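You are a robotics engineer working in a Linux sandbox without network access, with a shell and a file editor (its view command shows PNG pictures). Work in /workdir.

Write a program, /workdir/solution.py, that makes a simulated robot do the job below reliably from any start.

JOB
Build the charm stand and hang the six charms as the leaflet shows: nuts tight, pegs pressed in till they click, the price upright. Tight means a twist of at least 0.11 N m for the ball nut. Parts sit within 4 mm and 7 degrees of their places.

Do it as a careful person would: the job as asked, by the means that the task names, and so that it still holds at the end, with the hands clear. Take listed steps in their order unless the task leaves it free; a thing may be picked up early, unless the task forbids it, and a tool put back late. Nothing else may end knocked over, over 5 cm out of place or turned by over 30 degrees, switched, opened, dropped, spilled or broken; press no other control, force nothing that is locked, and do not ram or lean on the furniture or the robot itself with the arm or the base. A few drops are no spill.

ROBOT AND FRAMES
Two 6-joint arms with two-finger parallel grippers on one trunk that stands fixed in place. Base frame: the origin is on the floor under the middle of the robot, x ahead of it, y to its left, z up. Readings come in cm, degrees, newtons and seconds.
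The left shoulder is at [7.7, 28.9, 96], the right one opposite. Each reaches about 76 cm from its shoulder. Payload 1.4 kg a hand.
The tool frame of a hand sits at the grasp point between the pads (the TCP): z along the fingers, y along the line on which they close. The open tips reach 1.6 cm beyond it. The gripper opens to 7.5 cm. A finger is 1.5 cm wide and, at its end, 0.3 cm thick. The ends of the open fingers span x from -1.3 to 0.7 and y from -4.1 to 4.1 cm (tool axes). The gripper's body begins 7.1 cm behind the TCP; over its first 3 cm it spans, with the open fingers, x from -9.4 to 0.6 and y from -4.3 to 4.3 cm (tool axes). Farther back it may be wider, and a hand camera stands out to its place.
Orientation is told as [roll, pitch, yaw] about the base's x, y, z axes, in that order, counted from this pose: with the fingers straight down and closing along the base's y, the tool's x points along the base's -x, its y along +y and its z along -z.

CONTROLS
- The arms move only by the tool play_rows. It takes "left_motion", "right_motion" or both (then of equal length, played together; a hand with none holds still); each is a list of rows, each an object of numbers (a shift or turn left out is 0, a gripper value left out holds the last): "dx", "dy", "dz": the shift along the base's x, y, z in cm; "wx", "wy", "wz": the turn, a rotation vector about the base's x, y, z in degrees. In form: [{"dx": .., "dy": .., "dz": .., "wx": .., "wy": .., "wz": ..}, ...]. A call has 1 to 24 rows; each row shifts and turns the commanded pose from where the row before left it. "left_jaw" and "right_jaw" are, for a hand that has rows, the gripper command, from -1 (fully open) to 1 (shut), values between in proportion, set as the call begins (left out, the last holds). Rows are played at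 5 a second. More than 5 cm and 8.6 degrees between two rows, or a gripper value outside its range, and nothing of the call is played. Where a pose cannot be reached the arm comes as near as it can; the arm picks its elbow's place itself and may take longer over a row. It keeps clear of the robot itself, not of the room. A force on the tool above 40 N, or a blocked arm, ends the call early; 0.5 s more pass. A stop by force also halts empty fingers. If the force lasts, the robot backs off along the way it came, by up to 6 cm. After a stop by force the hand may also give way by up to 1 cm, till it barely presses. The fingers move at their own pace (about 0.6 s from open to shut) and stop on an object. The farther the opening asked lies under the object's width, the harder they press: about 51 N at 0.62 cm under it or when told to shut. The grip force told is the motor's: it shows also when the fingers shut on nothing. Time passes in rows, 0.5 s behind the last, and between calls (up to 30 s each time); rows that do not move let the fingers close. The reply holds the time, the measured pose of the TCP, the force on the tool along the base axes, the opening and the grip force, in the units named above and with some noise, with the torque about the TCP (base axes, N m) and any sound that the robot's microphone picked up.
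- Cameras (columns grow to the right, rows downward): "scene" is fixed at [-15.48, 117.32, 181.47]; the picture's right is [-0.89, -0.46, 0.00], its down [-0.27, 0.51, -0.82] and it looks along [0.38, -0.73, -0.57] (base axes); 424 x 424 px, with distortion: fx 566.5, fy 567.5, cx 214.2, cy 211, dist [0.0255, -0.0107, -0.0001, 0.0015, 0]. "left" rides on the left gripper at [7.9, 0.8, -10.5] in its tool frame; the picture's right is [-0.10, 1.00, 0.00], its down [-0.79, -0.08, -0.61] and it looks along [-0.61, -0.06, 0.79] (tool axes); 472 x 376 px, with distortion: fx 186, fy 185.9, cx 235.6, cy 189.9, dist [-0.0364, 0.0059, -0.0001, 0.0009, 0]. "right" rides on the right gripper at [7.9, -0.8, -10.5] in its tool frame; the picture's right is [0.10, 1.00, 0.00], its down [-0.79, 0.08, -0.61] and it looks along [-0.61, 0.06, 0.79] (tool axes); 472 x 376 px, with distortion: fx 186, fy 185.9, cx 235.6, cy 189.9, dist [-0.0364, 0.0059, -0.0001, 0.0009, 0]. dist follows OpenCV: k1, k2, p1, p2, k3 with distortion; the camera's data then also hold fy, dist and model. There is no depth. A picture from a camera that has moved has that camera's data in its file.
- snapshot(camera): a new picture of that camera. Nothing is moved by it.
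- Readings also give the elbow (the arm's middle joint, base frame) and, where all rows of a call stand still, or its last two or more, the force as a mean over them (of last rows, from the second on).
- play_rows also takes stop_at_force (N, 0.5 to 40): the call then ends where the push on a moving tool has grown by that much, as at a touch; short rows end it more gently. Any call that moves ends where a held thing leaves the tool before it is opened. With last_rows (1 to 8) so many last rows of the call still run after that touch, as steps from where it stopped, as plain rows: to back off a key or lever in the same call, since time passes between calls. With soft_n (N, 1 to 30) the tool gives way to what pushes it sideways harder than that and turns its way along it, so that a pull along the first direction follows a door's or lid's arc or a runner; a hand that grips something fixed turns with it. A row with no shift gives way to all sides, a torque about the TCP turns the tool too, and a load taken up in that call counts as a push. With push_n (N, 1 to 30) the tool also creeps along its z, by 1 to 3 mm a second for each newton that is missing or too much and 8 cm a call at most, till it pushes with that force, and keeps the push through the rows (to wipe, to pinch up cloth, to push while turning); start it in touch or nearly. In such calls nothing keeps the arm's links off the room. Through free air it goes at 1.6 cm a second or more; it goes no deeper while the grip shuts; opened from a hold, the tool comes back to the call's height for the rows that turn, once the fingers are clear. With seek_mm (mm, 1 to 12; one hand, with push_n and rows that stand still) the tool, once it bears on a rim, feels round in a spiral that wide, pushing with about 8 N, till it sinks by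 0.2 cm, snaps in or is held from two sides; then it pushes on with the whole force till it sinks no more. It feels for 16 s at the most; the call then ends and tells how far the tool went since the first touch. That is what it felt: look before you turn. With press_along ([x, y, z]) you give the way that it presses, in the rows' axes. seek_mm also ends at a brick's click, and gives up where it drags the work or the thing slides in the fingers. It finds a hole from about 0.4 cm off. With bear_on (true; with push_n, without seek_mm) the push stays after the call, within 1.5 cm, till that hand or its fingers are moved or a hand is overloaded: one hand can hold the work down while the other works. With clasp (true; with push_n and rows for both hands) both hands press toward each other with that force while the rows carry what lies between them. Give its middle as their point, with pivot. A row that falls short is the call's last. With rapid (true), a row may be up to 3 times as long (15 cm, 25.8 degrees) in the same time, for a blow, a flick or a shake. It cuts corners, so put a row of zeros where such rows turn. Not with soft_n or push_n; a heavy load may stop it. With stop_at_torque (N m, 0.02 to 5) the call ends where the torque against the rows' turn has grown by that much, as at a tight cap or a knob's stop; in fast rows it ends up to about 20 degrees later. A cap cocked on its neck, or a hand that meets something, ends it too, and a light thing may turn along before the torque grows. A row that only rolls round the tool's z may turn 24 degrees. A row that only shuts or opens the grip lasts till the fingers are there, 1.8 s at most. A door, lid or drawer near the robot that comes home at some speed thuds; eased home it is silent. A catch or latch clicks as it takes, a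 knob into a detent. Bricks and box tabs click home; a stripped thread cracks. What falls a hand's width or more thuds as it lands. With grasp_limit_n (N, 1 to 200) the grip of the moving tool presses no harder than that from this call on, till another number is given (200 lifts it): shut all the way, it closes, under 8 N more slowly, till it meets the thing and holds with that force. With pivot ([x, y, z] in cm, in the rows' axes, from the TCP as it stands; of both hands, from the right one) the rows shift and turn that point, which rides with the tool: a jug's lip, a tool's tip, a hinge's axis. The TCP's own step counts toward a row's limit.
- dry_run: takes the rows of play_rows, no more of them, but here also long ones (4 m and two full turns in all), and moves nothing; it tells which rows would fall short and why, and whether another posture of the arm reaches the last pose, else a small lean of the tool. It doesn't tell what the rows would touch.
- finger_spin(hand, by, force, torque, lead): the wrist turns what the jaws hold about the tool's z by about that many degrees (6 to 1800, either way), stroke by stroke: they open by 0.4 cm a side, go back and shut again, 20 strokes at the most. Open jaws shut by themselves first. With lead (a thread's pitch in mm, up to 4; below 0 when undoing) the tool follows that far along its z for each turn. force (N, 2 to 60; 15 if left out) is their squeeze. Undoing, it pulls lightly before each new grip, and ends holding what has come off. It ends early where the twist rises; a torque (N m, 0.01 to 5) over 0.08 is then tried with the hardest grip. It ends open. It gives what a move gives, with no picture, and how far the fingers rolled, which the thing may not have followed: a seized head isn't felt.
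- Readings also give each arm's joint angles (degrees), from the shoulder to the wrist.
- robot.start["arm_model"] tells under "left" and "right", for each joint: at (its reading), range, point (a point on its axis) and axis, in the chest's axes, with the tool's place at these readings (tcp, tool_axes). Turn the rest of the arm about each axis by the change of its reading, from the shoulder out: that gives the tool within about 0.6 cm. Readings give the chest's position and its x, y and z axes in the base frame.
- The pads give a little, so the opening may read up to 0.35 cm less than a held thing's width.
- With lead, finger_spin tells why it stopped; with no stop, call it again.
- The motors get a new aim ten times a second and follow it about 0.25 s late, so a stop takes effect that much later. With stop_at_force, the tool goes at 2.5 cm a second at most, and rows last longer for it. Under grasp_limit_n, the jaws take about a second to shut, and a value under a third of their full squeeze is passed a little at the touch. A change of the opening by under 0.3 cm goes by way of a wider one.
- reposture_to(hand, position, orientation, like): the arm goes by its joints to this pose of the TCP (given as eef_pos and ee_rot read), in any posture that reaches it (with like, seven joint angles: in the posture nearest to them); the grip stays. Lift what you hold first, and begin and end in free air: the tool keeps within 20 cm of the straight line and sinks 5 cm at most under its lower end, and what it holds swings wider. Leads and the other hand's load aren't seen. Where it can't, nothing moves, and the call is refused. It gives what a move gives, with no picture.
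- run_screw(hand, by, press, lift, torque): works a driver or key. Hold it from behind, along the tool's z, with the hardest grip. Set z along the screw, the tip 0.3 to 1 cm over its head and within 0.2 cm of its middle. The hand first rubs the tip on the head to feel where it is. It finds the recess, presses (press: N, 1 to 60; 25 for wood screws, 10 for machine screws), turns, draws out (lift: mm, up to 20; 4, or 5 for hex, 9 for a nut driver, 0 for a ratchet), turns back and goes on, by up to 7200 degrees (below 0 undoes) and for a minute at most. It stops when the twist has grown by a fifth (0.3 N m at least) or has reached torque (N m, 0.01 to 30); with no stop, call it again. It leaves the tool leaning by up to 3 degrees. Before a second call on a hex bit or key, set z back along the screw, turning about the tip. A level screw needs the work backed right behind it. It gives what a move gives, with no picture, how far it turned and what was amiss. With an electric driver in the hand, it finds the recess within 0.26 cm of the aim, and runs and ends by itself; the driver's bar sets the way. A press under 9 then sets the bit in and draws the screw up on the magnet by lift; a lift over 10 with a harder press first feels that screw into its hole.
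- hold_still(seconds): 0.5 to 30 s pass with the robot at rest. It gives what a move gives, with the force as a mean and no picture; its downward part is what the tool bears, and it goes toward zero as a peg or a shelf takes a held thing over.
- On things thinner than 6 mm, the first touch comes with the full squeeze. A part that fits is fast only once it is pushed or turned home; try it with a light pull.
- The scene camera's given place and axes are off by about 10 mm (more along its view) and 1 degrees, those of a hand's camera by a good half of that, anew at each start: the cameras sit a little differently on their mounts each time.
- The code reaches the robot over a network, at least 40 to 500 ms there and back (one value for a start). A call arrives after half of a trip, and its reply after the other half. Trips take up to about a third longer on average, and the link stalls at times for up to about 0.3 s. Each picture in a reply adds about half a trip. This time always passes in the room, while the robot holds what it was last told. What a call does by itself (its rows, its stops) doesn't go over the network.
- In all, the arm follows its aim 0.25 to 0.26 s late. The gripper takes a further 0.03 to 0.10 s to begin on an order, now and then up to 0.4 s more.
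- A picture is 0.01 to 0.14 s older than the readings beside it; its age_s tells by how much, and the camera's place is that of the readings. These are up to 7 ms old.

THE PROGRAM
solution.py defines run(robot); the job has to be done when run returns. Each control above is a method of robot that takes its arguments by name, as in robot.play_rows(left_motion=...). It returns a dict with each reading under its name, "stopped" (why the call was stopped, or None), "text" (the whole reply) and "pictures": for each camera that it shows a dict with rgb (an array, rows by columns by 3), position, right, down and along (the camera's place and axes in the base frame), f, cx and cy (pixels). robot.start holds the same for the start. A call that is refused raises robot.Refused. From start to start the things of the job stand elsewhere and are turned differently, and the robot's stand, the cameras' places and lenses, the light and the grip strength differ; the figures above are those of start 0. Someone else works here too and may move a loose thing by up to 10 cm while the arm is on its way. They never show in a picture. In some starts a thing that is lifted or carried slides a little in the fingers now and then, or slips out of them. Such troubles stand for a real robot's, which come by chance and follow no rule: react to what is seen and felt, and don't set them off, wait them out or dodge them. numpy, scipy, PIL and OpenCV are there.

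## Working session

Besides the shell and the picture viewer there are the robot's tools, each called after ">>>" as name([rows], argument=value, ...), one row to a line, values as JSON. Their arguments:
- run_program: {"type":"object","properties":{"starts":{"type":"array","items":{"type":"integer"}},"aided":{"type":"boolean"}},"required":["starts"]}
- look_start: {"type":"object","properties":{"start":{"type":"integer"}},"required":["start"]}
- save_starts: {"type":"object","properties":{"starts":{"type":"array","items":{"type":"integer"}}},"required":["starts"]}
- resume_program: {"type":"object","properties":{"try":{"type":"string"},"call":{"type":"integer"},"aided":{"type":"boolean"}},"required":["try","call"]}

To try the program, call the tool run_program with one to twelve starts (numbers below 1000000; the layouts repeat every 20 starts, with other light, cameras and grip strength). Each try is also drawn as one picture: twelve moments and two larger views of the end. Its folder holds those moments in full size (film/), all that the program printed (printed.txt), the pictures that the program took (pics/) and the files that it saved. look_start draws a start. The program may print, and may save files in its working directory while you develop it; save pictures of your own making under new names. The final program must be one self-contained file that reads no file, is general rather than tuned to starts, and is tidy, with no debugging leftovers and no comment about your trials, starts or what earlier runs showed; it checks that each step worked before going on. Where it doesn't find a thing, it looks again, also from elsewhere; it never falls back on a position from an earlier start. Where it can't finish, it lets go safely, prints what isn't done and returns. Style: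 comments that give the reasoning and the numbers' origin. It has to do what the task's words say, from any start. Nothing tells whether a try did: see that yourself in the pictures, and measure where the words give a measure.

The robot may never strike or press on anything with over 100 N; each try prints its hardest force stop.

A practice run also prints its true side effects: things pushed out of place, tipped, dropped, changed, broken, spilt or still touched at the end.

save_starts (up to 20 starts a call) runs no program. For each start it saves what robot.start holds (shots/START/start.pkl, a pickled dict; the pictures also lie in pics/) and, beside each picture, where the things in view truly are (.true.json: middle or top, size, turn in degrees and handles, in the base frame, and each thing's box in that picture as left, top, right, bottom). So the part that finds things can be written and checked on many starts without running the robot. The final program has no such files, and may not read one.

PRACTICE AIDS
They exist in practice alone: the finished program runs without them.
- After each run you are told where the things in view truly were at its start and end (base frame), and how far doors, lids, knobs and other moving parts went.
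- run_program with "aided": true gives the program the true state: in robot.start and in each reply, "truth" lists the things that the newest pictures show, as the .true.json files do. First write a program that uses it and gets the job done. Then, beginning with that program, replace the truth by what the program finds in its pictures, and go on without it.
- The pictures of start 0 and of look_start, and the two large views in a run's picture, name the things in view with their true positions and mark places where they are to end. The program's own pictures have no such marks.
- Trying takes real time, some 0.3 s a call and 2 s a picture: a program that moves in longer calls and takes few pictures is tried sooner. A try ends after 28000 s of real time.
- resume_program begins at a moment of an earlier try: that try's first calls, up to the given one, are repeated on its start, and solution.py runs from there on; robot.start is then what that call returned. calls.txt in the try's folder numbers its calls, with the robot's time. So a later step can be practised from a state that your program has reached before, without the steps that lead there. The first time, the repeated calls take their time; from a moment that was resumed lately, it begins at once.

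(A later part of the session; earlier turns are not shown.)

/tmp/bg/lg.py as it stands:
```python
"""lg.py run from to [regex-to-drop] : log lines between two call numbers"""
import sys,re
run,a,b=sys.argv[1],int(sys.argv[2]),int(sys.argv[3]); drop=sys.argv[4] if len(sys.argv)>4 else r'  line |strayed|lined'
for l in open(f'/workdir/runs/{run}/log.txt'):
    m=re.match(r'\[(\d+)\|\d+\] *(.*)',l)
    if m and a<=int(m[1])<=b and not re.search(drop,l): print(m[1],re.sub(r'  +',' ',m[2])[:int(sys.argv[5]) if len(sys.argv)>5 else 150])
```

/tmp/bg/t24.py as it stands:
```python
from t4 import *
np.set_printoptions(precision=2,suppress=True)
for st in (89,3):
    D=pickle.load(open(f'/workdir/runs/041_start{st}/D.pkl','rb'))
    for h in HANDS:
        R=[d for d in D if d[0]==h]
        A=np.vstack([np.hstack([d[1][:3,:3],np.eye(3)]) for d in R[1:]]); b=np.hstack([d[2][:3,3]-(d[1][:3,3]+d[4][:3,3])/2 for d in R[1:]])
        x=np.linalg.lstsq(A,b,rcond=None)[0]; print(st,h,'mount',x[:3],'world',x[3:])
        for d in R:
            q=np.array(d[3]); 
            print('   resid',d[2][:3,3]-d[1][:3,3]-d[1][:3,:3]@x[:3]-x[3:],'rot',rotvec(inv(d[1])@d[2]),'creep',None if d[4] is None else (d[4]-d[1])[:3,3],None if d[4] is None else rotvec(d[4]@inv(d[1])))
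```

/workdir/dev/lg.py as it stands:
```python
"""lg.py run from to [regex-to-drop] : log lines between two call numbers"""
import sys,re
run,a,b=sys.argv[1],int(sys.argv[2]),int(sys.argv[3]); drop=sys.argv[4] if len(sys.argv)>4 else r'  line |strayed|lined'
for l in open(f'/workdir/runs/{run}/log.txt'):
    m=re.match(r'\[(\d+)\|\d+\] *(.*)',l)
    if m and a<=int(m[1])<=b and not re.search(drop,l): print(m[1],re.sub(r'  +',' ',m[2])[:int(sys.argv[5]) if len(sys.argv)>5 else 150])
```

```bash
cd /workdir && cat src/85_pegs.py src/90_job.py
```

```text
# ---------------------------------------------------------------- the pegs
# A peg clicks at 10 to 15 N, but the stand slides at 1.3 N. So the other hand lays its shut
# fingers over the rail's rear edge and presses back and down by as much as the peg is pushed.

PUSHES = (7, 14, 18, 23, 28)


def tilting(tilt):
    """A peg is held with the fingers as nearly along it as can be, and the hand tilted so far to its own side."""
    return lambda hand, poses: 3 * (1 - poses[..., 0, 2]) + 2 * np.abs(poses[..., 2, 1] + tilt * SIDE[hand])


def unhook(T):
    """The shift that takes the backing hand off the rail."""
    return 1.8 * Z - 1.5 * T[:3, 2]


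class Pegs(Nuts):
    """Presses the pegs in."""

    def hook(self, name, seat, hand, T):
        """The cost, pose and point of touch of the hand that backs the rail, while hand has the peg home at T."""
        other, rail = OTHER[hand], self["rail"]
        presser = []
        for shift in (0 * X, (PIN + 1.5) * self.outward(seat)):
            presser += self.arm(hand, self.aim_at(hand, shifted(T, shift)), 3.4) + [(self[name].shape, shifted(self.goal(seat), shift))]
        presser, beam = Obstacles(presser), Obstacles([(rail.shape, rail.pose)])
        things = Obstacles(self.fixed + [(t.shape, t.pose) for t in self.things.values() if t not in (rail, self[name])])
        found = []
        for aside, yaw, lean, roll in itertools.product(range(-2, 4), range(0, 71, 10), range(40, 81, 5), (-30, 0, 30)):
            edge = np.array([0.9, seat.local[1, 3] + SIDE[other] * aside, RAIL_HEIGHT])
            G = tool(edge, -SIDE[other] * yaw, lean, SIDE[other] * roll) @ pose((-0.7, 0, 0.3))
            spare = leeway(self.aim_at(other, rail.pose @ np.array([G, shifted(G, unhook(G))]))).min()
            if spare > 6:
                # A touch beside the peg turns the stand, from 4 cm on for good. Fingers that cross the edge steeply hold best.
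                slope = math.degrees(math.atan2(-G[2, 2], G[0, 2]))
                found.append((0.7 * abs(aside) + 0.1 * abs(slope - 55) + 0.01 * abs(roll) + strain(spare), G, edge))
        for cost, G, edge in sorted(found, key=lambda f: f[0]):
            bodies = self.arm(other, self.aim_at(other, rail.pose @ G), 0)
            if presser.room(bodies, 2) > 1.3 and things.room(bodies) > 0.6 and beam.room(bodies[:3]) > 0.9:
                return cost, G, edge
        return np.inf, None, None

    def pressing(self, name, seat, hand, grips):
        """The cost, and the hand's tilt, of pressing a peg into a hole in one of these grips while the other hand backs the rail."""
        for tilt in (0.8, 1.0, 0.4, 0.0):
            for end in self.end_holds(name, seat, hands=[hand], grips=grips, dislike=tilting(tilt))[:1]:
                cost = end.cost + self.hook(name, seat, hand, self.goal(seat) @ end.turn @ end.grip.pose)[0]
                if np.isfinite(cost):
                    return cost + abs(tilt - 0.8), tilt
        return 99.0, 0.0

    def next_hole(self):
        """The seat, peg, hand and tilt to go on with. A hand reaches only some pegs and holes, so all are shared out at once."""
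        spare = [name for name in RACKS["peg rack"] if name not in self.homes]
        done = [T[1, 3] for name, T in self.homes.items() if kind_of(name) == "peg"]
        seats = [peg_seat(i) for i in range(6) if peg_y(i) not in done]
        picks = [[Hold(0, self.holder(name), self.grip_on(name), None, None)] if self.holder(name) else self.starts(name) for name in spare]
        grips = grips_of(sum(picks, []))
        fits = np.array([[self.pressing(spare[0], seat, hand, grips) for hand in HANDS] for seat in seats])
        # A peg that the hand can't reach has to be brought nearer by the other one.
        takes = np.array([[min([hold.cost for hold in holds if hold.hand == hand], default=9) for hand in HANDS] for holds in picks])
        costs = fits[:, None, :, 0] + takes
        pairs = list(zip(*linear_sum_assignment(costs.min(2))))
        log("  peg plans", fits[..., 0].T.round(1).tolist(), takes.T.round(1).tolist())  #D
        # The outer holes come first, while the hands have most room.
        i, j = next((pair for pair in pairs if self.holder(spare[pair[1]])), max(pairs[0], pairs[-1], key=lambda pair: costs[pair].min()))
        k = costs[i, j].argmin()
        if costs[i, j, k] > 99:
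            raise NoWay("out of reach")
        return seats[i], spare[j], HANDS[k], fits[i, k, 1]

    def press(self, name, seat):
        """Backs the rail and presses on the peg, harder and harder while it goes in. Returns whether it has clicked."""
        hand, rail = self.holder(name), self["rail"]
        other = OTHER[hand]
        before = self.offsets(name, seat)[0]
        _, G, edge = self.hook(name, seat, hand, self.tool_for(name, seat, -PIN))
        if G is None:
            raise Failed("no room to back the rail")
        if other not in self.exits:
            self.travel(other, shifted(rail.pose @ G, unhook(rail.pose @ G)), 0.01)
            self.look(other)
            self.exits[other] = unhook(rail.pose @ G)
        self.settle(other, rail.pose @ G, 0.2, 2)
        self.jostle(rail, 0.3)
        self.sounds, postures = "", dict(self.q)
        for force in PUSHES:
            out = self.outward(seat)
            self.push({hand: (-force * out, apply(self[name].pose, PIN * X)),
                       other: (force * (out - Z), apply(rail.pose, edge))}, postures)
            if "snap" in self.sounds:
                log("  snapped", force)  #D
                break
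            # A pin that has found its hole goes in by 0.5 cm at the first push, and doesn't skid.
            if force in PUSHES[::2]:
                moved = self.review(name, seat, 0.25)[0] - before
                log("  pressed", force, moved)  #D
                if norm(np.cross(moved, out)) > 0.65 or -moved @ out < (0.4 if force > PUSHES[0] else -0.1):
                    break
        self.ease(hand, other)
        return "snap" in self.sounds

    def poke(self, name, seat, error):
        """Rubs the pin on the rail, which rocks back at a touch, and presses. Only that tells whether it has found the hole."""
        hand, out = self.holder(name), self.outward(seat)
        other = OTHER[hand]
        self.withdraw(hand, -((self.offsets(name, seat) - error)[0] @ out + 0.5) * out, 0.5)
        self.line_up(name, seat, min((self.offsets(name, seat) - error)[0] @ out, -0.35), error, 0.08)
        log("  touched", self.offsets(name, seat).ravel())  #D
        self.wiggle(hand, 0.4)
        offsets = self.review(name, seat, 0.4)
        log("  rubbed", offsets.ravel(), (offsets - error)[0] @ out, truth("rail"))  #D
        for _ in range(2):
            if self.press(name, seat):
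                return np.array([True]), offsets
            # A pin that is partly in takes the rail along when it is drawn back.
            self.withdraw(hand, 1.3 * out, 0.5)
            drawn = self.review(name, seat, 0.5)[0] - offsets[0]
            log("  drawn", drawn)  #D
            if drawn @ out > 0.15:
                break
        else:
            self.flaws.append("a peg sticks in its hole, but hasn't clicked")
            return np.array([True]), offsets
        self.withdraw(other, self.exits.pop(other))
        self.jostle(self["plinth"], 0.4)
        self.rest()
        self.move(hand, self.tool_for(name, seat, 1.0))
        self.watch(other, self[name], self[seat.base], seat.tips, anew=True)
        self.review(name, seat, 0.05)
        return np.array([False]), offsets

    def press_peg(self, count):
        """Sees to it that so many pegs are in."""
        if sum(kind_of(name) == "peg" for name in self.homes) >= count:
            return
        seat, name, hand, tilt = self.next_hole()
        hold = self.fetch(name, seat, hands=[hand], dislike=tilting(tilt))
        self.hover(name, seat)
        self.enter(name, seat, self.poke)
        self.let_go(name, seat, hold)
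        self.put(name, self["rail"], seat.local, SEATED * 0.5)
        self.withdraw(OTHER[hand], self.exits.pop(OTHER[hand]))
        self.jostle(self["plinth"], 0.2)
# ---------------------------------------------------------------- the job

TRIES = 5
MAY_SHIFT = 4.1  # a rack counts as out of place from 5 cm or 30 degrees
ASKEW = (0, 6, -6, 12, -12, 22, -22)  # how far from square a ring may go on


def stand_stretch(T):
    """With the plinth at T: by how much it is too far off for the hands.

    Each has to reach the farthest peg, and the right wrist has to be squarely 12 cm before the leftmost ring."""
    needs = [(hand, (POST_X + PEG_END - 1.5, -SIDE[hand] * peg_y(0), 0), 71) for hand in HANDS]
    needs.append(("right", (POST_X - 0.9 - HANG - 12.2, peg_y(0), 0), 58))
    return max(norm((apply(T, point) - arm_base(hand))[:2]) - most for hand, point, most in needs)


def rack_stretch(T):
    """The same for the kit rack: a wrist has to be 14 cm to one side of the header."""
    wrists = apply(T, [(RACKS["kit rack"]["header"][0], y, 0) for y in (14, -14)])
    return min(norm((wrist - arm_base(hand))[:2]) for wrist in wrists for hand in HANDS) - 52


class Job(Pegs):
    """The leaflet's steps."""

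    def hang(self, name, seat):
        """Threads the ring over the peg's head, which leaves 4 mm all round, and lowers it on the shaft."""
        # If no grip does for both ends, the ring may also go on a little askew.
        hand = self.holder(name)
        starts = [] if hand else self.starts(name)
        options = []
        for turn in ASKEW:
            askew = seat._replace(local=seat.local @ pose(R=rot(turn * Z)))
            ends = self.end_holds(name, askew, slack=1.2, **dict(grips=[self.grip_on(name)], hands=[hand]) if hand else {})
            options.append((bool(ends if hand else cheapest(starts, ends)), any(end.hand == "right" for end in ends), askew))
            if options[-1][0]:
                break
        seat = max(options, key=lambda option: option[:2])[2]
        log("  askew", heading(seat.local))  #D
        hold = self.fetch(name, seat, slack=1.2)
        hand = hold.hand
        self.hover(name, seat)
        for height in (0.7, -1.3):
            self.settle(hand, self.tool_for(name, seat, height), 0.15)
            self.review(name, seat)
            log("  ring", self.offsets(name, seat).ravel())  #D
        self.settle(hand, self.tool_for(name, seat, -seat.depth), 0.2)
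        self.review(name, seat)
        offset = (inv(self.goal(seat)) @ self[name].pose)[:3, 3]
        log("  ring", offset)  #D
        if abs(offset[0]) > 0.8 or norm(offset[1:]) > 0.7:
            raise Failed("the ring isn't round the peg")
        seat = seat._replace(local=shifted(seat.local, seat.settles * Z))
        self.settle(hand, shifted(self.goal(seat), 0.1 * Z) @ inv(self[name].local), 0.15, 2)
        self.let_go(name, seat, hold, slack=1.2)

    def crown(self, name, seat):
        """The lower finger is under the header, so that is let go with its dowels half in."""
        hold = self.fetch(name, seat, lift=1.0, slack=0.4)
        hand = hold.hand
        self.hover(name, seat)
        aside = self.enter(name, seat, self.peck)
        self.move(hand, self.tool_for(name, seat, -0.95, aside), pace=0.4, free=False)
        self.let_go(name, seat, hold, slack=0.9, short=0.2)

    def better_places(self, base, stretch, far, turn):
        """Poses, the best first, to which a thing can slide and be easier to reach: so far off and so much turned at most."""
        here, middle = base.pose, apply(base.pose, base.shape.solids[0][1])
        groups = [[(part.shape, part.pose) for part in self.family(thing)] for thing in self.things.values()
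                  if thing.parent is None and thing is not base]
        # It keeps 1.2 cm from each other thing, or what less there is already.
        others = [(other, other.room([(base.shape, here)], 1.3) - 0.1) for other in map(Obstacles, groups + [self.fixed[4:]])]
        steps = np.linspace(-far, far, 2 * math.ceil(far) + 1)
        moves = [(dx, dy, angle) for dx, dy in itertools.product(steps, steps) if math.hypot(dx, dy) <= far
                 for angle in range(-turn, turn + 1, 3)]
        places = [shifted(turned(here, angle * Z, middle), dx * X + dy * Y) for dx, dy, angle in moves]
        costs = np.maximum([stretch(T) for T in places], -3) + 0.2 * np.linalg.norm(moves * np.array([1, 1, 0.3]), axis=1)
        for i in np.argsort(costs)[:(costs < stretch(here) - 0.5).sum()]:
            way = (between(here, places[i], share) for share in (1, 0.7, 0.4, 0.2))
            if all(other.room([(base.shape, T)], 2) > least for T in way for other, least in others):
                yield places[i]

    def draw_near(self, name, handles, stretch, far, turn):
        """Slides a thing that is too far off to where the hands reach it, by one of the parts that stand in it."""
        base = self[name]
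        if stretch(base.pose) < 0:
            return
        others = Obstacles(self.fixed[4:] + [(t.shape, t.pose) for t in self.things.values() if not t.under(base)])
        goals = itertools.islice(self.better_places(base, stretch, far, turn), 5)
        holds = [(handle, hold) for handle in handles if self[handle].parent is base
                 for hold in self.holds(handle, self[handle].pose, 0 * Z) if hold.grip.pose[2, 3] < 7]
        for goal, (handle, hold) in itertools.product(goals if holds else (), holds):
            local = self.homes.get(handle, self[handle].local)
            q = self.aim_at(hold.hand, goal @ local @ hold.turn @ hold.grip.pose)
            if leeway(q) > 8 and others.room(self.arm(hold.hand, q, hold.grip.width + GAP)) > 0.3:
                break
        else:
            return
        log_from = base.pose  #D
        hand = hold.hand
        self.park(OTHER[hand])
        self.grab(handle, hold, 200)
        grip = inv(self[handle].pose) @ self.tools[hand].pose
        # The handle's play lets the thing trail by some degrees, which the second pull makes up for.
        for _ in range(2):
            self.move(hand, goal @ local @ grip, pace=0.8, free=False)
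            T = self.tools[hand].pose @ inv(grip) @ inv(local)
            self.put(name, None, flat(*T[:2, 3], heading(T)), 0.3 * ON_TABLE)
            A = carry(local)[:, 5:] * 4
            self.cov[base.rows, base.rows] += A @ A.T
            self.glance()
            grip = inv(base.pose @ local) @ self.tools[hand].pose
        self.leave(hand, hold.approach)
        self.jostle(base, 0.3)
        self.glance()
        log("DRAWN", name, log_from[:2, 3], heading(log_from), goal[:2, 3], heading(goal), base.pose[:2, 3], heading(base.pose), truth(name))  #D

    def rake(self, name):
        """Draws the peg rack back with the open fingers, which fit between the pegs, if it keeps the stand too far off."""
        rack, plinth = self[name], self["plinth"]
        goal = self.origins.setdefault(name, (None, rack.pose))[1] @ pose(-MAY_SHIFT * X)
        if stand_stretch(plinth.pose) < 0 or gap(rack.pose, goal)[0] < 1.5:
            return
        # The fingers' straight edges come down 0.6 cm behind the rack's upper edge, with their tips 0.3 cm over the table.
        ways = [(hand, lean, tool((1.83 + 1.05 * math.tan(math.radians(lean)), 0, 0.3), 0, lean) @ pose((-0.7, 0, -1.7)))
                for hand in HANDS for lean in range(0, 36, 5)]
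        hand, _, G = max(ways, key=lambda way: leeway(self.aim_at(way[0], np.array([rack.pose, goal]) @ way[2])).min() - 0.3 * way[1])
        self.reach_in(name, hand, Grip(G, OPEN, 0), LIFT)
        self.move(hand, goal @ pose(-0.6 * X) @ G, pace=0.5, free=False)
        self.put(name, None, goal, 0.4 * ON_TABLE)
        self.withdraw(hand, self.exits.pop(hand) + goal[:3, 0])
        self.look(hand)
        log("RAKED", goal[:2, 3], rack.pose[:2, 3], truth("peg"), truth("rack"))  #D

    def recover(self):
        """Gets both hands clear after a step has gone wrong, and looks round."""
        for hand in HANDS:
            self.ease(hand)
            for thing in self.load(hand):
                if self.width[hand] < self.held[hand] - 0.4:
                    self.forget(thing.name)
            if not self.load(hand) and self.width[hand] > 0.3:
                self.jaws(hand, max(self.opening[hand], self.width[hand] + GAP * (self.opening[hand] == 0)), grasp_limit_n=200)
        self.busy.clear()
        for hand in list(self.exits):
            with contextlib.suppress(Failed):
                self.withdraw(hand, self.exits.pop(hand))
        self.rest()
        for thing in self.things.values():
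            if thing.parent is None:
                self.jostle(thing, 0.3)
        for hand in HANDS:
            self.look(hand, wary=True)
        for hand in HANDS * 2:
            with contextlib.suppress(Failed):
                self.park(hand)
        for hand in HANDS:
            self.look(hand, wary=True)

    def attempt(self, step, *args):
        """Does a step, if need be several times and in other ways. A part that is in place isn't fitted again."""
        seat = args[-1] if isinstance(args[-1], Seat) else None
        for tries in range(TRIES):
            self.whim = 0.7 * tries
            try:
                for name in list(self.lost):
                    self.find(name, seat)
                return None if seat and args[0] in self.homes else step(*args)
            except Failed as why:
                log("FAILED", step.__name__, args[:1], why, ">".join(f.name for f in traceback.extract_tb(why.__traceback__)[1:]))  #D
                self.recover()
                if tries == TRIES - 1:
                    raise

    def steps(self):
        """Each step's name, method and arguments, in the leaflet's order."""
        stand_nearer = None, self.draw_near, "plinth", POSTS, stand_stretch, 12, 12
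        yield "left post", self.install, "post 0", post_seat(1)
        yield stand_nearer
        yield "right post", self.install, "post 1", post_seat(-1)
        yield "rail", self.bridge, "rail", rail_seat(*POSTS)
        nuts = sorted(("nut 0", "nut 1"), key=lambda name: -self[name].pose[1, 3])
        for name, side in zip(nuts, HANDS):
            yield side + " nut on", self.start_nut, name, nut_seat(SIDE[side])
            yield side + " nut tight", self.tighten, name
        yield None, self.draw_near, "kit rack", ["price"], rack_stretch, 3.5, 21
        yield stand_nearer
        yield None, self.rake, "peg rack"
        yield stand_nearer
        yield "price", self.slot_in, "price", price_seat()
        for i in range(6):
            yield stand_nearer
            yield f"peg {i + 1}", self.press_peg, i + 1
        for i, name in enumerate(CHARMS):
            yield name, self.hang, name, charm_seat(i)
        yield "header", self.crown, "header", header_seat()

    def finish(self):
        """Leaves both hands empty and clear, and returns the parts that are then seen not to be in place."""
        for hand in HANDS:
            with contextlib.suppress(Failed):
                if self.load(hand):
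                    self.lay_down(hand)
        for hand in HANDS * 2:
            with contextlib.suppress(Failed):
                self.park(hand)
        self.glance()
        return [name for name in self.homes if self[name].seen > 15 and self[name].agreement < 0.15]


def run(robot):
    job = Job(robot)
    try:
        job.survey()
    except Failed as why:
        print(f"Nothing is done: {why}.")
        return
    steps = list(job.steps())
    try:
        while steps:
            job.attempt(*steps[0][1:])
            del steps[0]
    except Failed as why:
        print(f"Not done ({why}):", ", ".join(what for what, *_ in steps if what))
    astray = job.finish()
    for flaw in job.flaws + [f"the {name} isn't seen in its place" for name in astray]:
        print("Not done:", flaw)
    if not (steps or job.flaws or astray):
        print("The stand is built and the charms are hung.")
```

```bash
cd /workdir && cat dev/devlog.py dev/build.py dev/sub.py dev/sim.py; cat solution.py
```

```text
import os; os.environ['OPENBLAS_NUM_THREADS']='1'
import numpy as np
np.set_printoptions(precision=2,suppress=True,linewidth=200)
class Late(BaseException): pass
class L: end=1e18; f=None; clock=0.0; calls=0; truth=None; quiet=False
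def log(*a):
    if L.quiet: return
    a=[round(x,2) if isinstance(x,(float,np.floating)) else x for x in a]
    if L.f: print(f'[{L.calls}|{L.clock:.0f}]',*a,file=L.f,flush=True)
    else: print(*a)
import cv2,pickle,time
L.n=0
def show(K,pic,sc=2):
    if L.quiet: return
    L.n+=1
    log('LOOK',L.n,pic.hand,' '.join(f'{t.name.replace(" ","")}:{t.agreement:.2f}/{t.seen}' for t in K.things.values() if t.seen>5 and (t.agreement<0.6 or t.under(K.tools['left']) or t.under(K.tools['right']))))
    if not L.f: return
    im=cv2.resize((pic.rgb[:,:,::-1]*255).astype(np.uint8),None,fx=sc,fy=sc,interpolation=cv2.INTER_CUBIC)
    th=list(K.things.values())+K.fingers['left']+K.fingers['right']; m=K.marks(pic,th)
    if len(m):
        uv,n,*_=K.linearise(pic,th,m); o,w,v=pic.match(m,uv,n,np.ones(len(m)))
        for u,k,ww,vv in zip(uv,m[:,11],w,v): cv2.circle(im,tuple(np.int32((u+.5)*sc*16-8)),9,(0,255,0) if ww>.2 else (0,0,255) if vv and k==0 else (255,128,0),-1,cv2.LINE_AA,4)
    os.makedirs('o',exist_ok=True); cv2.imwrite(f'o/{L.n}.jpg',im[::-1,::-1],[cv2.IMWRITE_JPEG_QUALITY,88])
class Spy:
    """Counts and logs the robot's calls."""
    def __init__(s,robot): s.r=robot; s.start=robot.start; s.Refused=robot.Refused; s.last=robot.start; L.truth=robot.start.get('truth')
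    def __getattr__(s,name):
        def call(**k):
            if time.time()>L.end: raise Late()
            try: r=getattr(s.r,name)(**k)
            except s.Refused as e: log('REFUSED',name,str(e)[:200]); raise
            L.calls+=1; L.clock=r.get('clock',L.clock); L.truth=r.get('truth') or L.truth
            if 'clock' in r: s.last=r
            extra=[l for l in r['text'].split('\n') if l and not l.startswith(('clock','left_','right_','chest','stops so far')) and 'joints allow' not in l]
            if extra and name!='snapshot': log('  !!',name,' | '.join(extra)[:400])
            return r
        return call
import copy,traceback,sys
def shapes_of(K): return {**K.shapes,'F0':K.fingers['left'][0].shape,'F1':K.fingers['left'][1].shape,'F2':K.fingers['right'][0].shape,'F3':K.fingers['right'][1].shape,'palm':K.tools['left'].shape,'fore':K.forearm,'wrist':K.wrist}
def light(p):
    p=copy.copy(p); p.maps={}; p.tint=p.rgb=None; return p
def write(K,extra,f):
    ids={id(v):k for k,v in shapes_of(K).items()}; C=copy.copy(K); C.robot=None; C.known_grips={}; C.pictures={h:light(p) for h,p in K.pictures.items()}
    class P(pickle.Pickler):
        def persistent_id(s,o): return ids.get(id(o))
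    P(open(f,'wb')).dump((C,extra))
def restore(f,fresh):
    S=shapes_of(fresh)
    class U(pickle.Unpickler):
        def persistent_load(s,k): return S[k]
    K,extra=U(open(f,'rb')).load(); K.__class__=type(fresh)
    for k,v in fresh.__dict__.items(): K.__dict__.setdefault(k,v)
    K.shapes=fresh.shapes
    if K.motors is fresh.motors: K.motors=dict(K.q)
    return K,extra
class Still:
    class Refused(Exception): pass
    def __init__(s,st=0): s.start=pickle.load(open(f'/workdir/shots/{st}/start.pkl','rb'))
    def reposture_to(s,**k): raise s.Refused()
def dump(K,pic):
    if L.f:
        os.makedirs('o',exist_ok=True); p=copy.copy(pic); p.maps={}; p.tint=None; p.rgb=(pic.rgb*255+.5).astype(np.uint8); write(K,(p,L.truth),f'o/{L.n+1}.pkl')
def save(K,tag): write(K,(L.calls,L.n),f'ck_{tag}.pkl'); log('CHECKPOINT',tag,'call',L.calls)
def begin(robot,cls,ck=None):
    L.f=open('log.txt','w'); L.t=open('trace.txt','w')
    if not ck: return cls(Spy(robot))
    K,(L.calls,L.n)=restore('/workdir/runs/'+ck+'.pkl',cls(Still())); K.robot=Spy(robot); return K
def trace(K,hand,aim,n):
    if L.f:
        import built; A=built.chain(hand,aim)[0]; B=built.chain(hand,K.q[hand])[0]
        print(f'[{L.calls}|{L.clock:.0f}]',hand,n,'aim',A[:3,3],'miss',B[:3,3]-A[:3,3],'dq',K.q[hand]-aim,'q',K.q[hand].round(),'w',K.width[hand],file=L.t,flush=True)
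def truth(name): return [(*t['centre'],t['yaw'],t['tilt']) for t in L.truth or [] if name in t['name']]
def guarded(f):
    def run(robot):
        try: f(robot)
        except Late: log('LATE')
        except Exception: log('CRASH',traceback.format_exc()[-900:])
    return run
def soft(f,*a,**k):
    import built
    try: return f(*a,**k)
    except built.Failed as e: log('failed:',str(e)[:100])
def tell(K,tag,*names):
    K.robot.snapshot(camera='scene'); log(tag,*[truth(n) for n in names])

def job(robot,cls,ck=None,first=None,last=None,skip=(),ahead=None,limit=1e9):
    """Runs the steps with checkpoints; goes on after a failed step where it can."""
    import built
    t0=time.time(); L.end=t0+limit; K=begin(robot,cls,ck)
    if not ck: K.survey(); save(K,'survey')
    if ahead: ahead(K)
    on=first is None; gave=0
    for what,step,*args in K.steps():
        what=what or 'draw'; on=on or what==first
        if not on or what.startswith(tuple(skip)): continue
        t=time.time(); log('STEP',what)
        try: K.attempt(step,*args); log('DONE',what,round(time.time()-t),'s cpu',round(time.process_time())); save(K,what.replace(' ','_'))
        except (built.Failed,KeyError) as e:
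            log('GAVE UP',what,repr(e)); gave+=1
            if gave>2 or what in ('left post','right post','rail'): break
            for h in ('left','right'):
                if K.load(h): soft(K.lay_down,h)
            K.lost.clear()
        if what==last: break
    log('ASTRAY',K.finish()); K.robot.snapshot(camera='scene')
    for t in L.truth or []: log('END',t['name'],t['centre'],t['yaw'],t['tilt'])
    return K
import glob,sys,re
src='\n\n'.join(open(f).read().strip('\n')+'\n' for f in sorted(glob.glob('/workdir/src/*.py')))
open('/workdir/dev/built.py','w').write('from devlog import *\n'+src)
if 'final' in sys.argv:
    open('/workdir/solution.py','w').write(''.join(l for l in src.splitlines(True) if not l.rstrip().endswith('#D')))
def sub(f,a,b):
    f='/workdir/src/'+f.removesuffix('.py')+'.py'; s=open(f).read(); assert s.count(a)==1,(f,s.count(a),a[:70]); open(f,'w').write(s.replace(a,b))
def span(f,a,z,b):
    """replace from a up to (not including) z; z=None: to the end"""
    f='/workdir/src/'+f.removesuffix('.py')+'.py'; s=open(f).read(); assert s.count(a)==1,(f,s.count(a),a[:70]); i=s.index(a); j=len(s) if z is None else s.index(z,i+1); open(f,'w').write(s[:i]+b+s[j:])
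"""Offline run of the whole flow with perfect sight and contact-free motion: sim.py STARTS"""
from fake import *
import built,traceback
class Ideal:
    class Refused(Exception): pass
    def __init__(s,st):
        s.start=pickle.load(open(f'/workdir/shots/{st}/start.pkl','rb')); s.K=None; s.clock=0; s.calls=0; s.last=s.start; s.want={}; s.bad=set(); s.least=9
        s.q={h:posture(h,tool_reading(s.start,h)) for h in HANDS}; s.cmd={h:s.q[h].copy() for h in HANDS}; s.w=dict.fromkeys(HANDS,7.5); s.strokes=0
    def reply(s,stopped=None):
        r={'stopped':stopped,'text':'','clock':s.clock}; s.calls+=1; L.calls=s.calls; L.clock=s.clock
        for h in HANDS:
            T=chain(h,s.q[h])[0]; r[h+'_eef_pos']=T[:3,3]; r[h+'_ee_rot']=Rotation.from_matrix(T[:3,:3]@DOWN).as_euler('xyz',degrees=True); r[h+'_gripper_width']=s.w[h]
        return r
    def reposture_to(s,hand,**k): s.cmd[hand]=s.q[hand].copy(); s.clock+=1; return s.reply()
    def play_rows(s,**k):
        K=s.K; hands=[h for h in HANDS if h+'_motion' in k]; n=len(k[hands[0]+'_motion']); s.clock+=n*.2+.7
        for h in hands:
            if h+'_jaw' in k: s.w[h]=3.75*(1-k[h+'_jaw']) or s.want.get(h,2.6)
            O=K.obstacles([h]) if n>4 else None; load=[(t.shape,inv(K.tools[h].pose)@t.pose) for t in K.load(h)]
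            for row in k[h+'_motion']:
                T=chain(h,s.cmd[h])[0]; d=np.array([row.get(x,0) for x in ('dx','dy','dz','wx','wy','wz')])
                s.cmd[h]=posture(h,pose(T[:3,3]+d[:3],rot(d[3:])@T[:3,:3])); t=trailing(h,s.q[h]); c=s.cmd[h]-K.bearing(h,s.q[h]); s.q[h]=np.clip(s.q[h],c-t,c+t)
                if O and d.any() and s.tag=='travel':
                    B=K.arm(h,s.q[h],s.w[h]); r=O.room(B+[(sh,B[2][1]@T) for sh,T in load],2); s.least=min(s.least,r)
        if 'stop_at_torque' in k:
            s.strokes+=1
            if s.strokes%4 in (3,0): return s.reply('torque grew')
        return s.reply()
class Sim(Job):
    def look(s,hand,*a,**k):
        s.robot.clock+=1.5; s.robot.looks=getattr(s.robot,'looks',0)+1
        for t in s.things.values(): t.tally=np.array([[20,20],[20,20]])
        s.cov*=0.5
    def push(s,forces,*a,**k): s.sounds+='snap'*(max(norm(f) for f,_ in forces.values())>6)
    def route(s,*a): s.asked=a; return super().route(*a)
    def travel(s,*a,**k):
        s.robot.tag='travel'
        try: return super().travel(*a,**k)
        finally: s.robot.tag=''
    def clasp(s,name,hand,grip): s.robot.want[hand]=grip.width-.1; super().clasp(name,hand,grip); s.robot.want.pop(hand); s[name].local=twist(s.random.normal(size=6)*IN_FINGERS*(2 if kind_of(name)=='peg' else 1.2))@s[name].local
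    def grab(s,name,hold,force): s.robot.want[hold.hand]=hold.grip.width-.1; super().grab(name,hold,force); s.robot.want.pop(hold.hand)
    def feel(s,name): pass
    def wiggle(s,hand,by=0): s.robot.clock+=3.3
    def catch_thread(s,name,seat,error): return np.array([True]),s.offsets(name,seat)
    def tighten(s,name): s[name].local=s.homes[name]; s.robot.strokes=0; super().tighten(name)
    def enter(s,name,seat,probe):
        r=super().enter(name,seat,probe); e=s.q[s.holder(name)][2]; s.notes.append(f'e{e:.0f}'+' ELBOW'*int(e<42)); return r
    def hand_over(s,*a): s.notes.append('HAND'); super().hand_over(*a)
    def set_down(s,*a): s.notes.append('RELAY'); super().set_down(*a)
    def pick(s,name,hold): s.notes.append(f'{hold.hand[0]}{hold.cost:.1f}'+(' ASKEW %.0f'%rotvec(hold.turn)[2] if name=='header' and abs(rotvec(hold.turn)[2])>1 else '')); super().pick(name,hold)
    def let_go(s,name,seat,*a,**k):
        if name in CHARMS and abs(heading(seat.local))>1: s.notes.append('ASKEW %.0f'%heading(seat.local))
        super().let_go(name,seat,*a,**k)
    def next_hole(s):
        r=super().next_hole(); s.notes.append(f'hole {2.5-r[0].local[1,3]/4.6+1:.0f} {r[1]} tilt {r[3]} plan {s.pressing(r[1],r[0],r[2],grips_of(s.starts(r[1])))[0] if not s.holder(r[1]) else 0:.1f}'); return r
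    def draw_near(s,n,h,f,*r):
        a=s[n].pose; super().draw_near(n,h,f,*r); b=s[n].pose
        if gap(a,b)[0]>.1: s.notes.append(f'{n} {a[:2,3].round()} {heading(a):.0f} ({f(a):.1f}) -> {b[:2,3].round()} {heading(b):.0f} ({f(b):.1f})')
def make(st):
    R=Ideal(st); R.tag=''; K=Sim(R); R.K=K; W=world(Job,st)
    for n,t in W.things.items(): K.put(n,t.parent and K[t.parent.name],t.local,np.zeros(6))
    K.random=np.random.default_rng(int(os.environ.get('SEED',0))+st)
    for h in HANDS: K.joints[h].nudge(K.random.normal(size=6)*JOINT_OFFSETS*.8)
    K.cov*=0.01; K.pictures={h:Picture(R.start['pictures'][h],h) for h in HANDS}; K.take_stock(); K.notes=[]
    return K
if __name__=='__main__':
  L.quiet=not os.environ.get('V')
  for st in map(int,sys.argv[1:]):
    K=make(st); R=K.robot; t0=time.time(); out=[]
    if st==5 and not hasattr(K,'turn_round'): K['plinth'].local=K['plinth'].local@pose(R=rot([0,0,180]))
    for what,step,*args in K.steps():
        what=what or 'DRAW'
        K.notes=[]; R.least=9
        if what.startswith(tuple(os.environ.get('SKIP','#').split(','))): continue
        for i in range(2):
            K.whim=.7*i
            try: step(*args); break
            except Failed as e:
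                K.notes.append('FAILED '+str(e)+' @'+'>'.join(f.name for f in traceback.extract_tb(e.__traceback__)[1:]))
                write(K,getattr(K,'asked',None),f'/tmp/sim_{st}_{what.replace(" ","_")}_{i}.pkl')
                K.recover()
        else:
            if any(K.load(h) for h in HANDS) and what[:3]=='peg': break
            for h in HANDS:
                for t in K.load(h): K.forget(t.name); K.jaws(h,7.5)
            if isinstance(args[-1],Seat):
                n=args[0] if isinstance(args[0],str) else 'header' if what=='header' else next(p for p in list(K.things)+list(K.lost) if p[:4]=='peg ' and p!='peg rack' and p not in K.homes); seat=args[-1]
                K.put(n,K[seat.base],seat.local,np.zeros(6)); K.homes[n]=seat.local
        if R.least<0.15: K.notes.append(f'ROOM {R.least:.2f}')
        if K.notes: out.append(what.replace('stand within reach','DRAW')+': '+' '.join(K.notes))
        if what==os.environ.get('LAST'): break
    print(f'== {st} calls {R.calls} looks {R.looks} clock {R.clock:.0f} cpu {time.time()-t0:.0f}:',' | '.join(out),flush=True)
import sys; sys.path.insert(0,'/workdir/dev')
from built import *
@guarded
def run(robot): job(robot,Job,limit=6300)
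```

```bash
cd /workdir && cat dev/t24.py dev/t4.py dev/fake.py | head -90; for r in 114 116 100 113; do echo == $r; grep -E "PLAN (star|flower|cloud|butterfly|tree|house)|askew" runs/043_start$r/log.txt | cut -c1-130; done
```

```text
"""planning only: where the stand ends and what the presses cost"""
from sim import *
L.quiet=True
def draw(K):
    P=K['plinth']
    if stand_stretch(P.pose)<0: return
    g=next(K.better_places(P,stand_stretch,12,12),None)
    if g is not None: P.local=g
def built_stand(st,rake):
    K=make(st); P=K['plinth']
    if st==5: P.local=P.local@pose(R=rot([0,0,180]))
    out=[f'{stand_stretch(P.pose):.1f}']
    def fit(n,s): K.put(n,K[s.base],s.local,np.zeros(6)); K.homes[n]=s.local
    fit('post 0',post_seat(1)); draw(K); out.append(f'{stand_stretch(P.pose):.1f}'); fit('post 1',post_seat(-1)); fit('rail',rail_seat(*POSTS)); fit('nut 0',nut_seat(1)); fit('nut 1',nut_seat(-1))
    draw(K); out.append(f'{stand_stretch(P.pose):.1f}')
    if rake and stand_stretch(P.pose)>0: K['peg rack'].local=K['peg rack'].local@pose(-4.1*X); draw(K); out.append(f'R {stand_stretch(P.pose):.1f}')
    fit('price',price_seat()); out.append(f'{P.pose[:2,3].round()} {heading(P.pose):.0f}')
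    return K,out
if __name__=='__main__':
  for st in map(int,sys.argv[2:]):
    K,out=built_stand(st,int(sys.argv[1])); t=time.time()
    if not os.environ.get('FAST'):
      picks=[K.starts(n) for n in RACKS['peg rack']]; grips=grips_of(sum(picks,[]))
      out.append('picks '+' '.join(''.join(sorted({h.hand[0] for h in p})) or '-' for p in picks))
      for hand in HANDS:
        row=[]
        for i in range(6):
            s=peg_seat(i); c,tilt=K.pressing('peg 0',s,hand,grips)
            if c>90: row.append('--'); continue
            e=K.end_holds('peg 0',s,hands=[hand],grips=grips,dislike=tilting(tilt))[0]; T=K.goal(s)@e.turn@e.grip.pose; _,G,edge=K.hook('peg 0',s,hand,T)
            row.append(f'{c:.0f}a{abs(edge[1]-peg_y(i)):.0f}s{math.degrees(math.atan2(-G[2,2],G[0,2])):.0f}e{K.aim_at(hand,T)[2]:.0f}')
        out.append(hand[0]+': '+' '.join(row))
    print(st,*out,f'{time.time()-t:.0f}s',flush=True)
from fake import *
L.quiet=True
def load(run,n,cls=Fitting):
    K,(pic,tr_)=restore(f'/workdir/runs/{run}/o/{n}.pkl',cls(Still()))
    rgb=pic.rgb; p=Picture({'rgb':rgb,'f':pic.f[0],'fy':pic.f[1],'cx':pic.centre[0],'cy':pic.centre[1],'dist':pic.dist},pic.hand); K.balance(p)
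    return K,p,tr_
if __name__=='__main__':
    run=sys.argv[1]; ns=list(map(int,sys.argv[2:]))
    K0,p0,_=load(run,ns[0]); h=p0.hand
    for n in ns:
        K,p,t=load(run,n)
        A=copy.deepcopy(K0); A.read(h,K.q[h],K.width[h]); A.cov*=0.0; A.cov+=1e-8*np.eye(len(A.cov))
        A.surprise=lambda th:np.zeros((6,6))
        A.doubt(A.joints[h],[.5,.5,.5,2,2,2])
        for th in A.things.values():
            if th.under(A.tools[h]): A.doubt(th,[.2,.2,.2,2,2,2])
        o=A.joints[h].offset.copy(); A.fit(p,list(A.things.values())); A.fit(p,list(A.things.values()))
        print(n,'doff',A.joints[h].offset-o,'cmd-read',K.command[h]-K.q[h],'q',K.q[h].round(),'agree',round(A['plinth'].agreement,2),[x['centre'] for x in t if 'plinth' in x['name']])
"""An offline stand-in with true poses, for the planner."""
import sys; sys.path.insert(0,'/workdir/dev')
import subprocess,os; os.environ.get("NOBUILD") or subprocess.run([sys.executable,"/workdir/dev/build.py"])
from built import *
import pickle,json,time
exec(open('/workdir/dev/off.py').read().split("np.set_printoptions(precision=2,suppress=True,linewidth=170)")[1])
class FakeRobot:
    class Refused(Exception): pass
    def __init__(s,st): s.start=pickle.load(open(f'/workdir/shots/{st}/start.pkl','rb'))
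    def reposture_to(s,**k): raise s.Refused()
def world(cls,st):
    K=cls(FakeRobot(st)); t=tr(st); TP=truth_poses(t)
    for n,T in TP.items():
        K.put(n,None,T,np.zeros(6))
        for part,p in RACKS.get(n,{}).items(): K.put(part,K[n],pose(p),np.zeros(6))
    for n in CHARMS:
        c=[x for x in t if x['name']==n+' charm'][0]['centre']; p=apply(inv(K['charm rack'].pose),c); K.put(n,K['charm rack'],pose([p[0],p[1],RING_HEIGHT[n]]),np.zeros(6))
    return K
def describe(T):
    z=T[:3,2]; yaw=math.degrees(math.atan2(z[1],z[0])); lean=math.degrees(math.acos(-z[2])); r=rotvec(inv(tool([0,0,0],yaw,lean))@T)[2]
    return f'y{yaw:.0f} l{lean:.0f} r{r:.0f}'
== 114
[1092|2285]   askew 0.0
[1092|2285] PLAN star right 0.38 [-0.56  0.    0.23] [ 0.87  0.   -0.5 ] NoneType []
[1101|2305] PLAN star right 0 [0.25 0.03 0.22] [ 0.9  -0.02 -0.44] Grip []
[1115|2340] PLAN star left 0 [-0.   -0.63 -3.93] [-0.    0.65  0.76] Grip []
[1129|2368] PLAN star right 0 [-0.45  0.03  0.03] [1.   0.   0.04] NoneType [np.float64(1.0290428811333525)]
[1153|2406]   askew 0.0
[1153|2406] PLAN flower right 0.86 [-0.45  0.    0.41] [ 0.64  0.   -0.77] NoneType []
[1163|2427] PLAN flower right 0 [-0.31 -0.    0.5 ] [ 0.63  0.   -0.78] NoneType [np.float64(2.801440071385561)]
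[1190|2473]   askew 0.0
[1190|2473] PLAN flower right 0 [-0.27 -0.    0.44] [ 0.64 -0.   -0.77] NoneType [np.float64(2.001352696258472)]
[1210|2504]   askew 0.0
[1210|2504] PLAN cloud right 0.3 [-0.45  0.    0.41] [ 0.64  0.   -0.77] NoneType []
[1219|2522] PLAN cloud right 0 [-0.59 -0.02  0.5 ] [ 0.62 -0.01 -0.79] NoneType [np.float64(0.18040972443434872)]
[1242|2556]   askew 0.0
[1242|2556] PLAN butterfly right 0.3 [-0.45  0.    0.41] [ 0.64  0.   -0.77] NoneType []
[1251|2574] PLAN butterfly right 0 [-0.47 -0.01  0.59] [ 0.59 -0.   -0.81] NoneType [np.float64(0.10589548293117688)]
[1274|2607]   askew 0.0
[1274|2607] PLAN tree right 0.51 [0.45 0.   0.41] [-0.64  0.   -0.77] NoneType []
[1283|2625] PLAN tree right 0 [-0.53 -0.03  0.47] [ 0.64 -0.01 -0.77] NoneType [np.float64(0.06409982651642307)]
[1305|2656]   askew 0.0
[1305|2656] PLAN house right 0.3 [-0.51  0.    0.32] [ 0.77  0.   -0.64] NoneType []
[1314|2672] PLAN house right 0 [-1.4  -0.14  0.49] [ 0.81 -0.02 -0.59] NoneType [np.float64(0.45983044998815176)]
== 116
[1029|1919]   askew 0.0
[1029|1919] PLAN star right 0.3 [-0.56  0.    0.23] [ 0.87  0.   -0.5 ] NoneType []
[1037|1932] PLAN star right 0 [-0.04 -0.02  0.26] [ 0.88 -0.01 -0.48] NoneType [np.float64(2.9362582923124956)]
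[1058|1963]   askew 0.0
[1058|1963] PLAN flower right 0.6 [-0.51  0.    0.32] [ 0.77  0.   -0.64] NoneType []
[1067|1978] PLAN flower right 0 [-0.4  -0.03  0.4 ] [ 0.76 -0.01 -0.65] NoneType [np.float64(1.4195822952605446)]
[1089|2004]   askew 0.0
[1089|2004] PLAN cloud right 0.3 [-0.51  0.    0.32] [ 0.77  0.   -0.64] NoneType []
[1098|2019] PLAN cloud right 0 [-0.72  0.02  0.24] [ 0.75  0.01 -0.66] NoneType [np.float64(0.6741766783574598)]
[1122|2046]   askew 0.0
[1122|2046] PLAN butterfly right 0.3 [-0.56  0.    0.23] [ 0.87  0.   -0.5 ] NoneType []
[1131|2060] PLAN butterfly right 0 [-0.4  -0.01  0.38] [ 0.85 -0.   -0.52] NoneType [np.float64(1.0139665194215475)]
[1153|2083]   askew 0.0
[1153|2083] PLAN tree right 0.3 [-0.51  0.    0.32] [ 0.77  0.   -0.64] NoneType []
[1163|2099] PLAN tree right 0 [-0.58  0.02  0.52] [ 0.77  0.01 -0.64] NoneType [np.float64(0.29622758798103604)]
[1186|2126]   askew 0.0
[1186|2126] PLAN house right 0.3 [-0.51  0.    0.32] [ 0.77  0.   -0.64] NoneType []
[1196|2141] PLAN house right 0 [-0.67 -0.    0.17] [ 0.76 -0.   -0.65] NoneType [np.float64(0.37129811373260907)]
== 100
[1054|1998]   askew 0.0
[1054|1998] PLAN star right 0.3 [-0.59  0.    0.13] [ 0.94  0.   -0.34] NoneType []
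[1063|2018] PLAN star right 0 [0.39 0.02 0.32] [ 0.97 -0.02 -0.26] Grip []
[1077|2050] PLAN star left 0 [ 0.01 -0.47 -3.77] [0.   0.75 0.66] Grip []
[1091|2077] PLAN star right 0 [-0.43  0.01  0.11] [ 0.99 -0.   -0.12] NoneType [np.float64(1.0719157415819687)]
[1114|2109]   askew 0.0
[1114|2109] PLAN flower right 0.36 [-0.56  0.    0.23] [ 0.87  0.   -0.5 ] NoneType []
[1125|2133] PLAN flower right 0 [-0.56  0.02  0.15] [ 0.86  0.01 -0.51] NoneType [np.float64(0.5160266232159295)]
[1149|2163]   askew 0.0
[1149|2163] PLAN cloud right 0.3 [-0.51  0.    0.32] [ 0.77  0.   -0.64] NoneType []
[1158|2180] PLAN cloud right 0 [-0.79  0.02  0.42] [ 0.74  0.01 -0.67] NoneType [np.float64(0.19753897659722827)]
[1181|2210]   askew 0.0
[1181|2210] PLAN butterfly right 0.3 [-0.45  0.    0.41] [ 0.64  0.   -0.77] NoneType []
[1190|2226] PLAN butterfly right 0 [-0.45 -0.    0.52] [ 0.59  0.   -0.8 ] NoneType [np.float64(0.28410125815329423)]
[1209|2250]   askew 0.0
[1209|2250] PLAN tree right 0.3 [-0.45  0.    0.41] [ 0.64  0.   -0.77] NoneType []
[1220|2269] PLAN tree right 0 [-0.68 -0.01  0.61] [ 0.64  0.   -0.77] NoneType [np.float64(0.06804134306203276)]
[1244|2298]   askew 0.0
[1244|2298] PLAN house right 0.3 [-0.51  0.    0.32] [ 0.77  0.   -0.64] NoneType []
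[1253|2314] PLAN house right 0 [-0.66 -0.05  0.18] [ 0.75 -0.02 -0.66] NoneType [np.float64(0.23110510713577415)]
== 113
[909|1760]   askew 0.0
[909|1760] PLAN star right 0.3 [-0.51  0.    0.32] [ 0.77  0.   -0.64] NoneType []
[918|1778] PLAN star right 0 [-0.29 -0.01  0.35] [ 0.79 -0.   -0.61] NoneType [np.float64(1.0086350769175365)]
[938|1806]   askew 0.0
[938|1806] PLAN flower right 0.46 [-0.45  0.    0.41] [ 0.64  0.   -0.77] NoneType []
[947|1822] PLAN flower right 0 [-0.37 -0.01  0.48] [ 0.64 -0.   -0.77] NoneType [np.float64(0.3432617115828303)]
[972|1851]   askew 0.0
[972|1851] PLAN cloud right 0.3 [-0.45  0.    0.41] [ 0.64  0.   -0.77] NoneType []
[981|1868] PLAN cloud right 0 [-0.54  0.01  0.49] [ 0.62  0.   -0.79] NoneType [np.float64(0.06825060308637211)]
[1001|1894]   askew 0.0
[1001|1894] PLAN butterfly right 0.3 [-0.45  0.    0.41] [ 0.64  0.   -0.77] NoneType []
[1010|1909] PLAN butterfly right 0 [-0.37 -0.    0.45] [ 0.61 -0.   -0.79] NoneType [np.float64(0.2826199115999665)]
[1030|1934]   askew 0.0
[1030|1934] PLAN tree right 0.3 [-0.37  0.    0.48] [ 0.5   0.   -0.87] NoneType []
[1040|1951] PLAN tree right 0 [-0.45 -0.    0.41] [ 0.5  -0.   -0.87] NoneType [np.float64(0.2836700074734986)]
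[1059|1972]   askew 0.0
[1059|1972] PLAN house right 0.3 [0.51 0.   0.32] [-0.77  0.   -0.64] NoneType []
[1067|1985] PLAN house right 0 [-1.18 -0.08  0.4 ] [ 0.81 -0.02 -0.59] NoneType [np.float64(0.2887039261203179)]
```

```bash
cd /workdir && cat dev/t28.py; python3 dev/t28.py 043 | cut -c1-260 | head -70
```

```text
from lean import *
import os
for d in sorted(glob.glob(f'/workdir/runs/{sys.argv[1]}*')):
    step=''; prev={}; out=[]; placed=set()
    for l in open(d+'/log.txt'):
        m=re.search(r'\] STEP (.*)',l)
        if m: step=m[1]
        m=re.search(r'PLACED (star|flower|cloud|butterfly|tree|house)',l)
        if m: placed.add(m[1])
        m=re.search(r'\[(\d+)\|\d+\] LOOK (\d+)',l)
        if m and placed:
            t=tru(d,int(m[2])) or []; P=[x for x in t if 'plinth' in x['name']]
            for x in t:
                n=x['name'].split()[0]
                if n in placed and P:
                    a=np.radians((P[0]['yaw']+180)%180-90); dd=np.array(x['centre'])-P[0]['centre']; u=dd[0]*np.cos(a)+dd[1]*np.sin(a)+.5
                    y=(x['yaw']-P[0]['yaw']+90)%180-90
                    if n not in prev or abs(y-prev[n][0])>3 or abs(u-prev[n][1])>.35: out.append(f'{n[:4]} {y:.0f}/{u:.1f}'+(f'@{step[:4]}{m[1]}' if n in prev else '')); prev[n]=y,u
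    print(d[-3:],' | '.join(out))
100 star -1/0.8 | flow -1/0.1 | clou 2/0.4 | butt 0/0.2 | tree 2/-0.1 | hous 1/0.0
101 star -2/0.1 | flow 0/0.1 | clou 1/-0.1 | butt 0/0.3 | tree 2/-0.1 | hous 3/0.0 | star -1/-0.3@head1253 | flow 0/-0.3@head1253 | butt 0/-0.1@head1253 | tree 2/-0.5@head1253 | clou 2/-0.5@head1259 | hous 3/-0.4@head1259
103 star 3/0.1 | flow 0/0.0 | clou 0/0.3 | butt 0/0.1 | tree 1/-0.2 | butt -2/-0.3@hous1286 | hous 1/-0.2 | star 3/-0.3@head1312 | flow 0/-0.4@head1312 | clou 0/-0.2@head1312 | tree 2/-0.7@head1312
107 star 0/-0.1 | flow 0/0.2 | clou 3/0.3 | butt 1/-0.0 | tree 0/0.1 | hous 4/0.3
109 star 7/0.3 | flow 1/-0.1
111 
112 
113 star 4/-0.1 | flow 4/-0.2 | clou 0/0.2 | butt 0/0.1 | tree 0/-0.1 | hous 0/-0.2
114 star -4/0.1 | star -8/-0.7@flow1185 | flow 0/-0.1 | star -14/-0.7@clou1232 | star -19/-0.9@clou1235 | clou 0/0.1 | butt 1/0.2 | tree 3/-0.1 | hous 1/-0.3 | clou 1/-0.3@head1365 | butt 1/-0.2@head1365 | tree 4/-0.5@head1365 | hous 1/-0.7@head1365 | flow 0/-
115 
116 star 9/0.0 | star 19/-0.1@flow1078 | star 29/-0.1@flow1081 | flow 1/0.2 | clou 8/-0.4 | butt -1/0.2 | flow 7/0.1@tree1174 | butt -8/0.3@tree1174 | tree 0/-0.3 | hous 2/-0.1 | star 33/-0.4@head1286
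118 star 3/0.1 | flow -2/0.0 | clou -1/0.1 | butt -2/0.2
```

```bash
cd /workdir && python3 dev/lg.py 043_start116 1067 1089 "" 150; python3 dev/lg.py 043_start116 1163 1178 "" 150; grep -E "^\[(107[0-9]|108[0-3]|116[4-9]|117[0-5])\|" runs/043_start116/trace.txt | cut -c1-170
```

```text
[1070|1989] left 17 aim [52.7  16.64 93.63] miss [-0.05  0.13 -0.25] dq [-0.14  0.17  0.06  0.22  0.03  0.05] q [  7.  15. 125. -26.  59. -15.] w 7.45
[1072|1990] right 2 aim [56.97  6.43 91.94] miss [ 0.01 -0.11 -0.18] dq [-0.11  0.13 -0.01  0.16 -0.09 -0.07] q [ 39.  48.  65.  15. 104.  11.] w 2.7
[1073|1992] right 1 aim [56.98  6.43 91.94] miss [ 0.03 -0.11 -0.07] dq [-0.1   0.12 -0.21  0.35 -0.03 -0.11] q [ 39.  48.  65.  15. 104.  11.] w 2.7
[1076|1994] right 3 aim [58.87  7.09 92.05] miss [-0.01 -0.   -0.2 ] dq [-0.04  0.19 -0.03  0.04 -0.22 -0.13] q [ 38.  53.  56.  19. 104.  10.] w 2.7
[1077|1995] right 1 aim [58.86  7.08 92.03] miss [ 0.03 -0.08 -0.12] dq [-0.03  0.42 -0.77  0.81  0.17  0.07] q [ 38.  53.  55.  19. 104.  10.] w 2.7
[1080|1997] right 3 aim [60.84  7.99 92.04] miss [-0.09 -0.01  0.08] dq [ 0.08 -0.55  0.97 -0.55  0.12 -0.23] q [ 38.  61.  40.  26. 105.  11.] w 2.7
[1083|1999] right 1 aim [60.94  8.14 91.42] miss [-0.08 -0.03 -0.3 ] dq [ 0.05  0.46 -0.56  0.67  0.11  0.01] q [ 38.  63.  39.  26. 105.  11.] w 2.7
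[1164|2104] right 14 aim [61.1  -7.1  92.08] miss [-0.13  0.05 -0.21] dq [ 0.15  0.08  0.13  0.14  0.19 -0.04] q [23. 38. 83.  4. 93.  2.] w 2.7
[1166|2109] left 16 aim [59.21  7.19 99.84] miss [-0.01 -0.   -0.34] dq [ 0.09  0.27  0.12 -0.04  0.27 -0.18] q [21. 25. 95. -8. 81. -6.] w 7.45
[1168|2111] right 2 aim [62.08 -6.63 91.92] miss [-0.06  0.05 -0.15] dq [ 0.07  0.17 -0.18  0.33 -0.   -0.13] q [23. 40. 81.  3. 93.  2.] w 2.7
[1169|2112] right 1 aim [62.08 -6.64 91.92] miss [-0.1   0.04 -0.03] dq [ 0.08 -0.08  0.1   0.11  0.05  0.09] q [23. 40. 81.  2. 93.  2.] w 2.7
[1172|2114] right 3 aim [63.94 -5.99 92.06] miss [-0.07 -0.09 -0.13] dq [-0.07  0.02  0.02  0.3  -0.13 -0.2 ] q [23. 44. 74.  5. 93.  2.] w 2.7
[1173|2115] right 1 aim [63.94 -6.   92.05] miss [ 0.1  -0.03 -0.  ] dq [-0.06  0.22 -0.4   0.22  0.03  0.1 ] q [23. 44. 73.  5. 93.  2.] w 2.7
```

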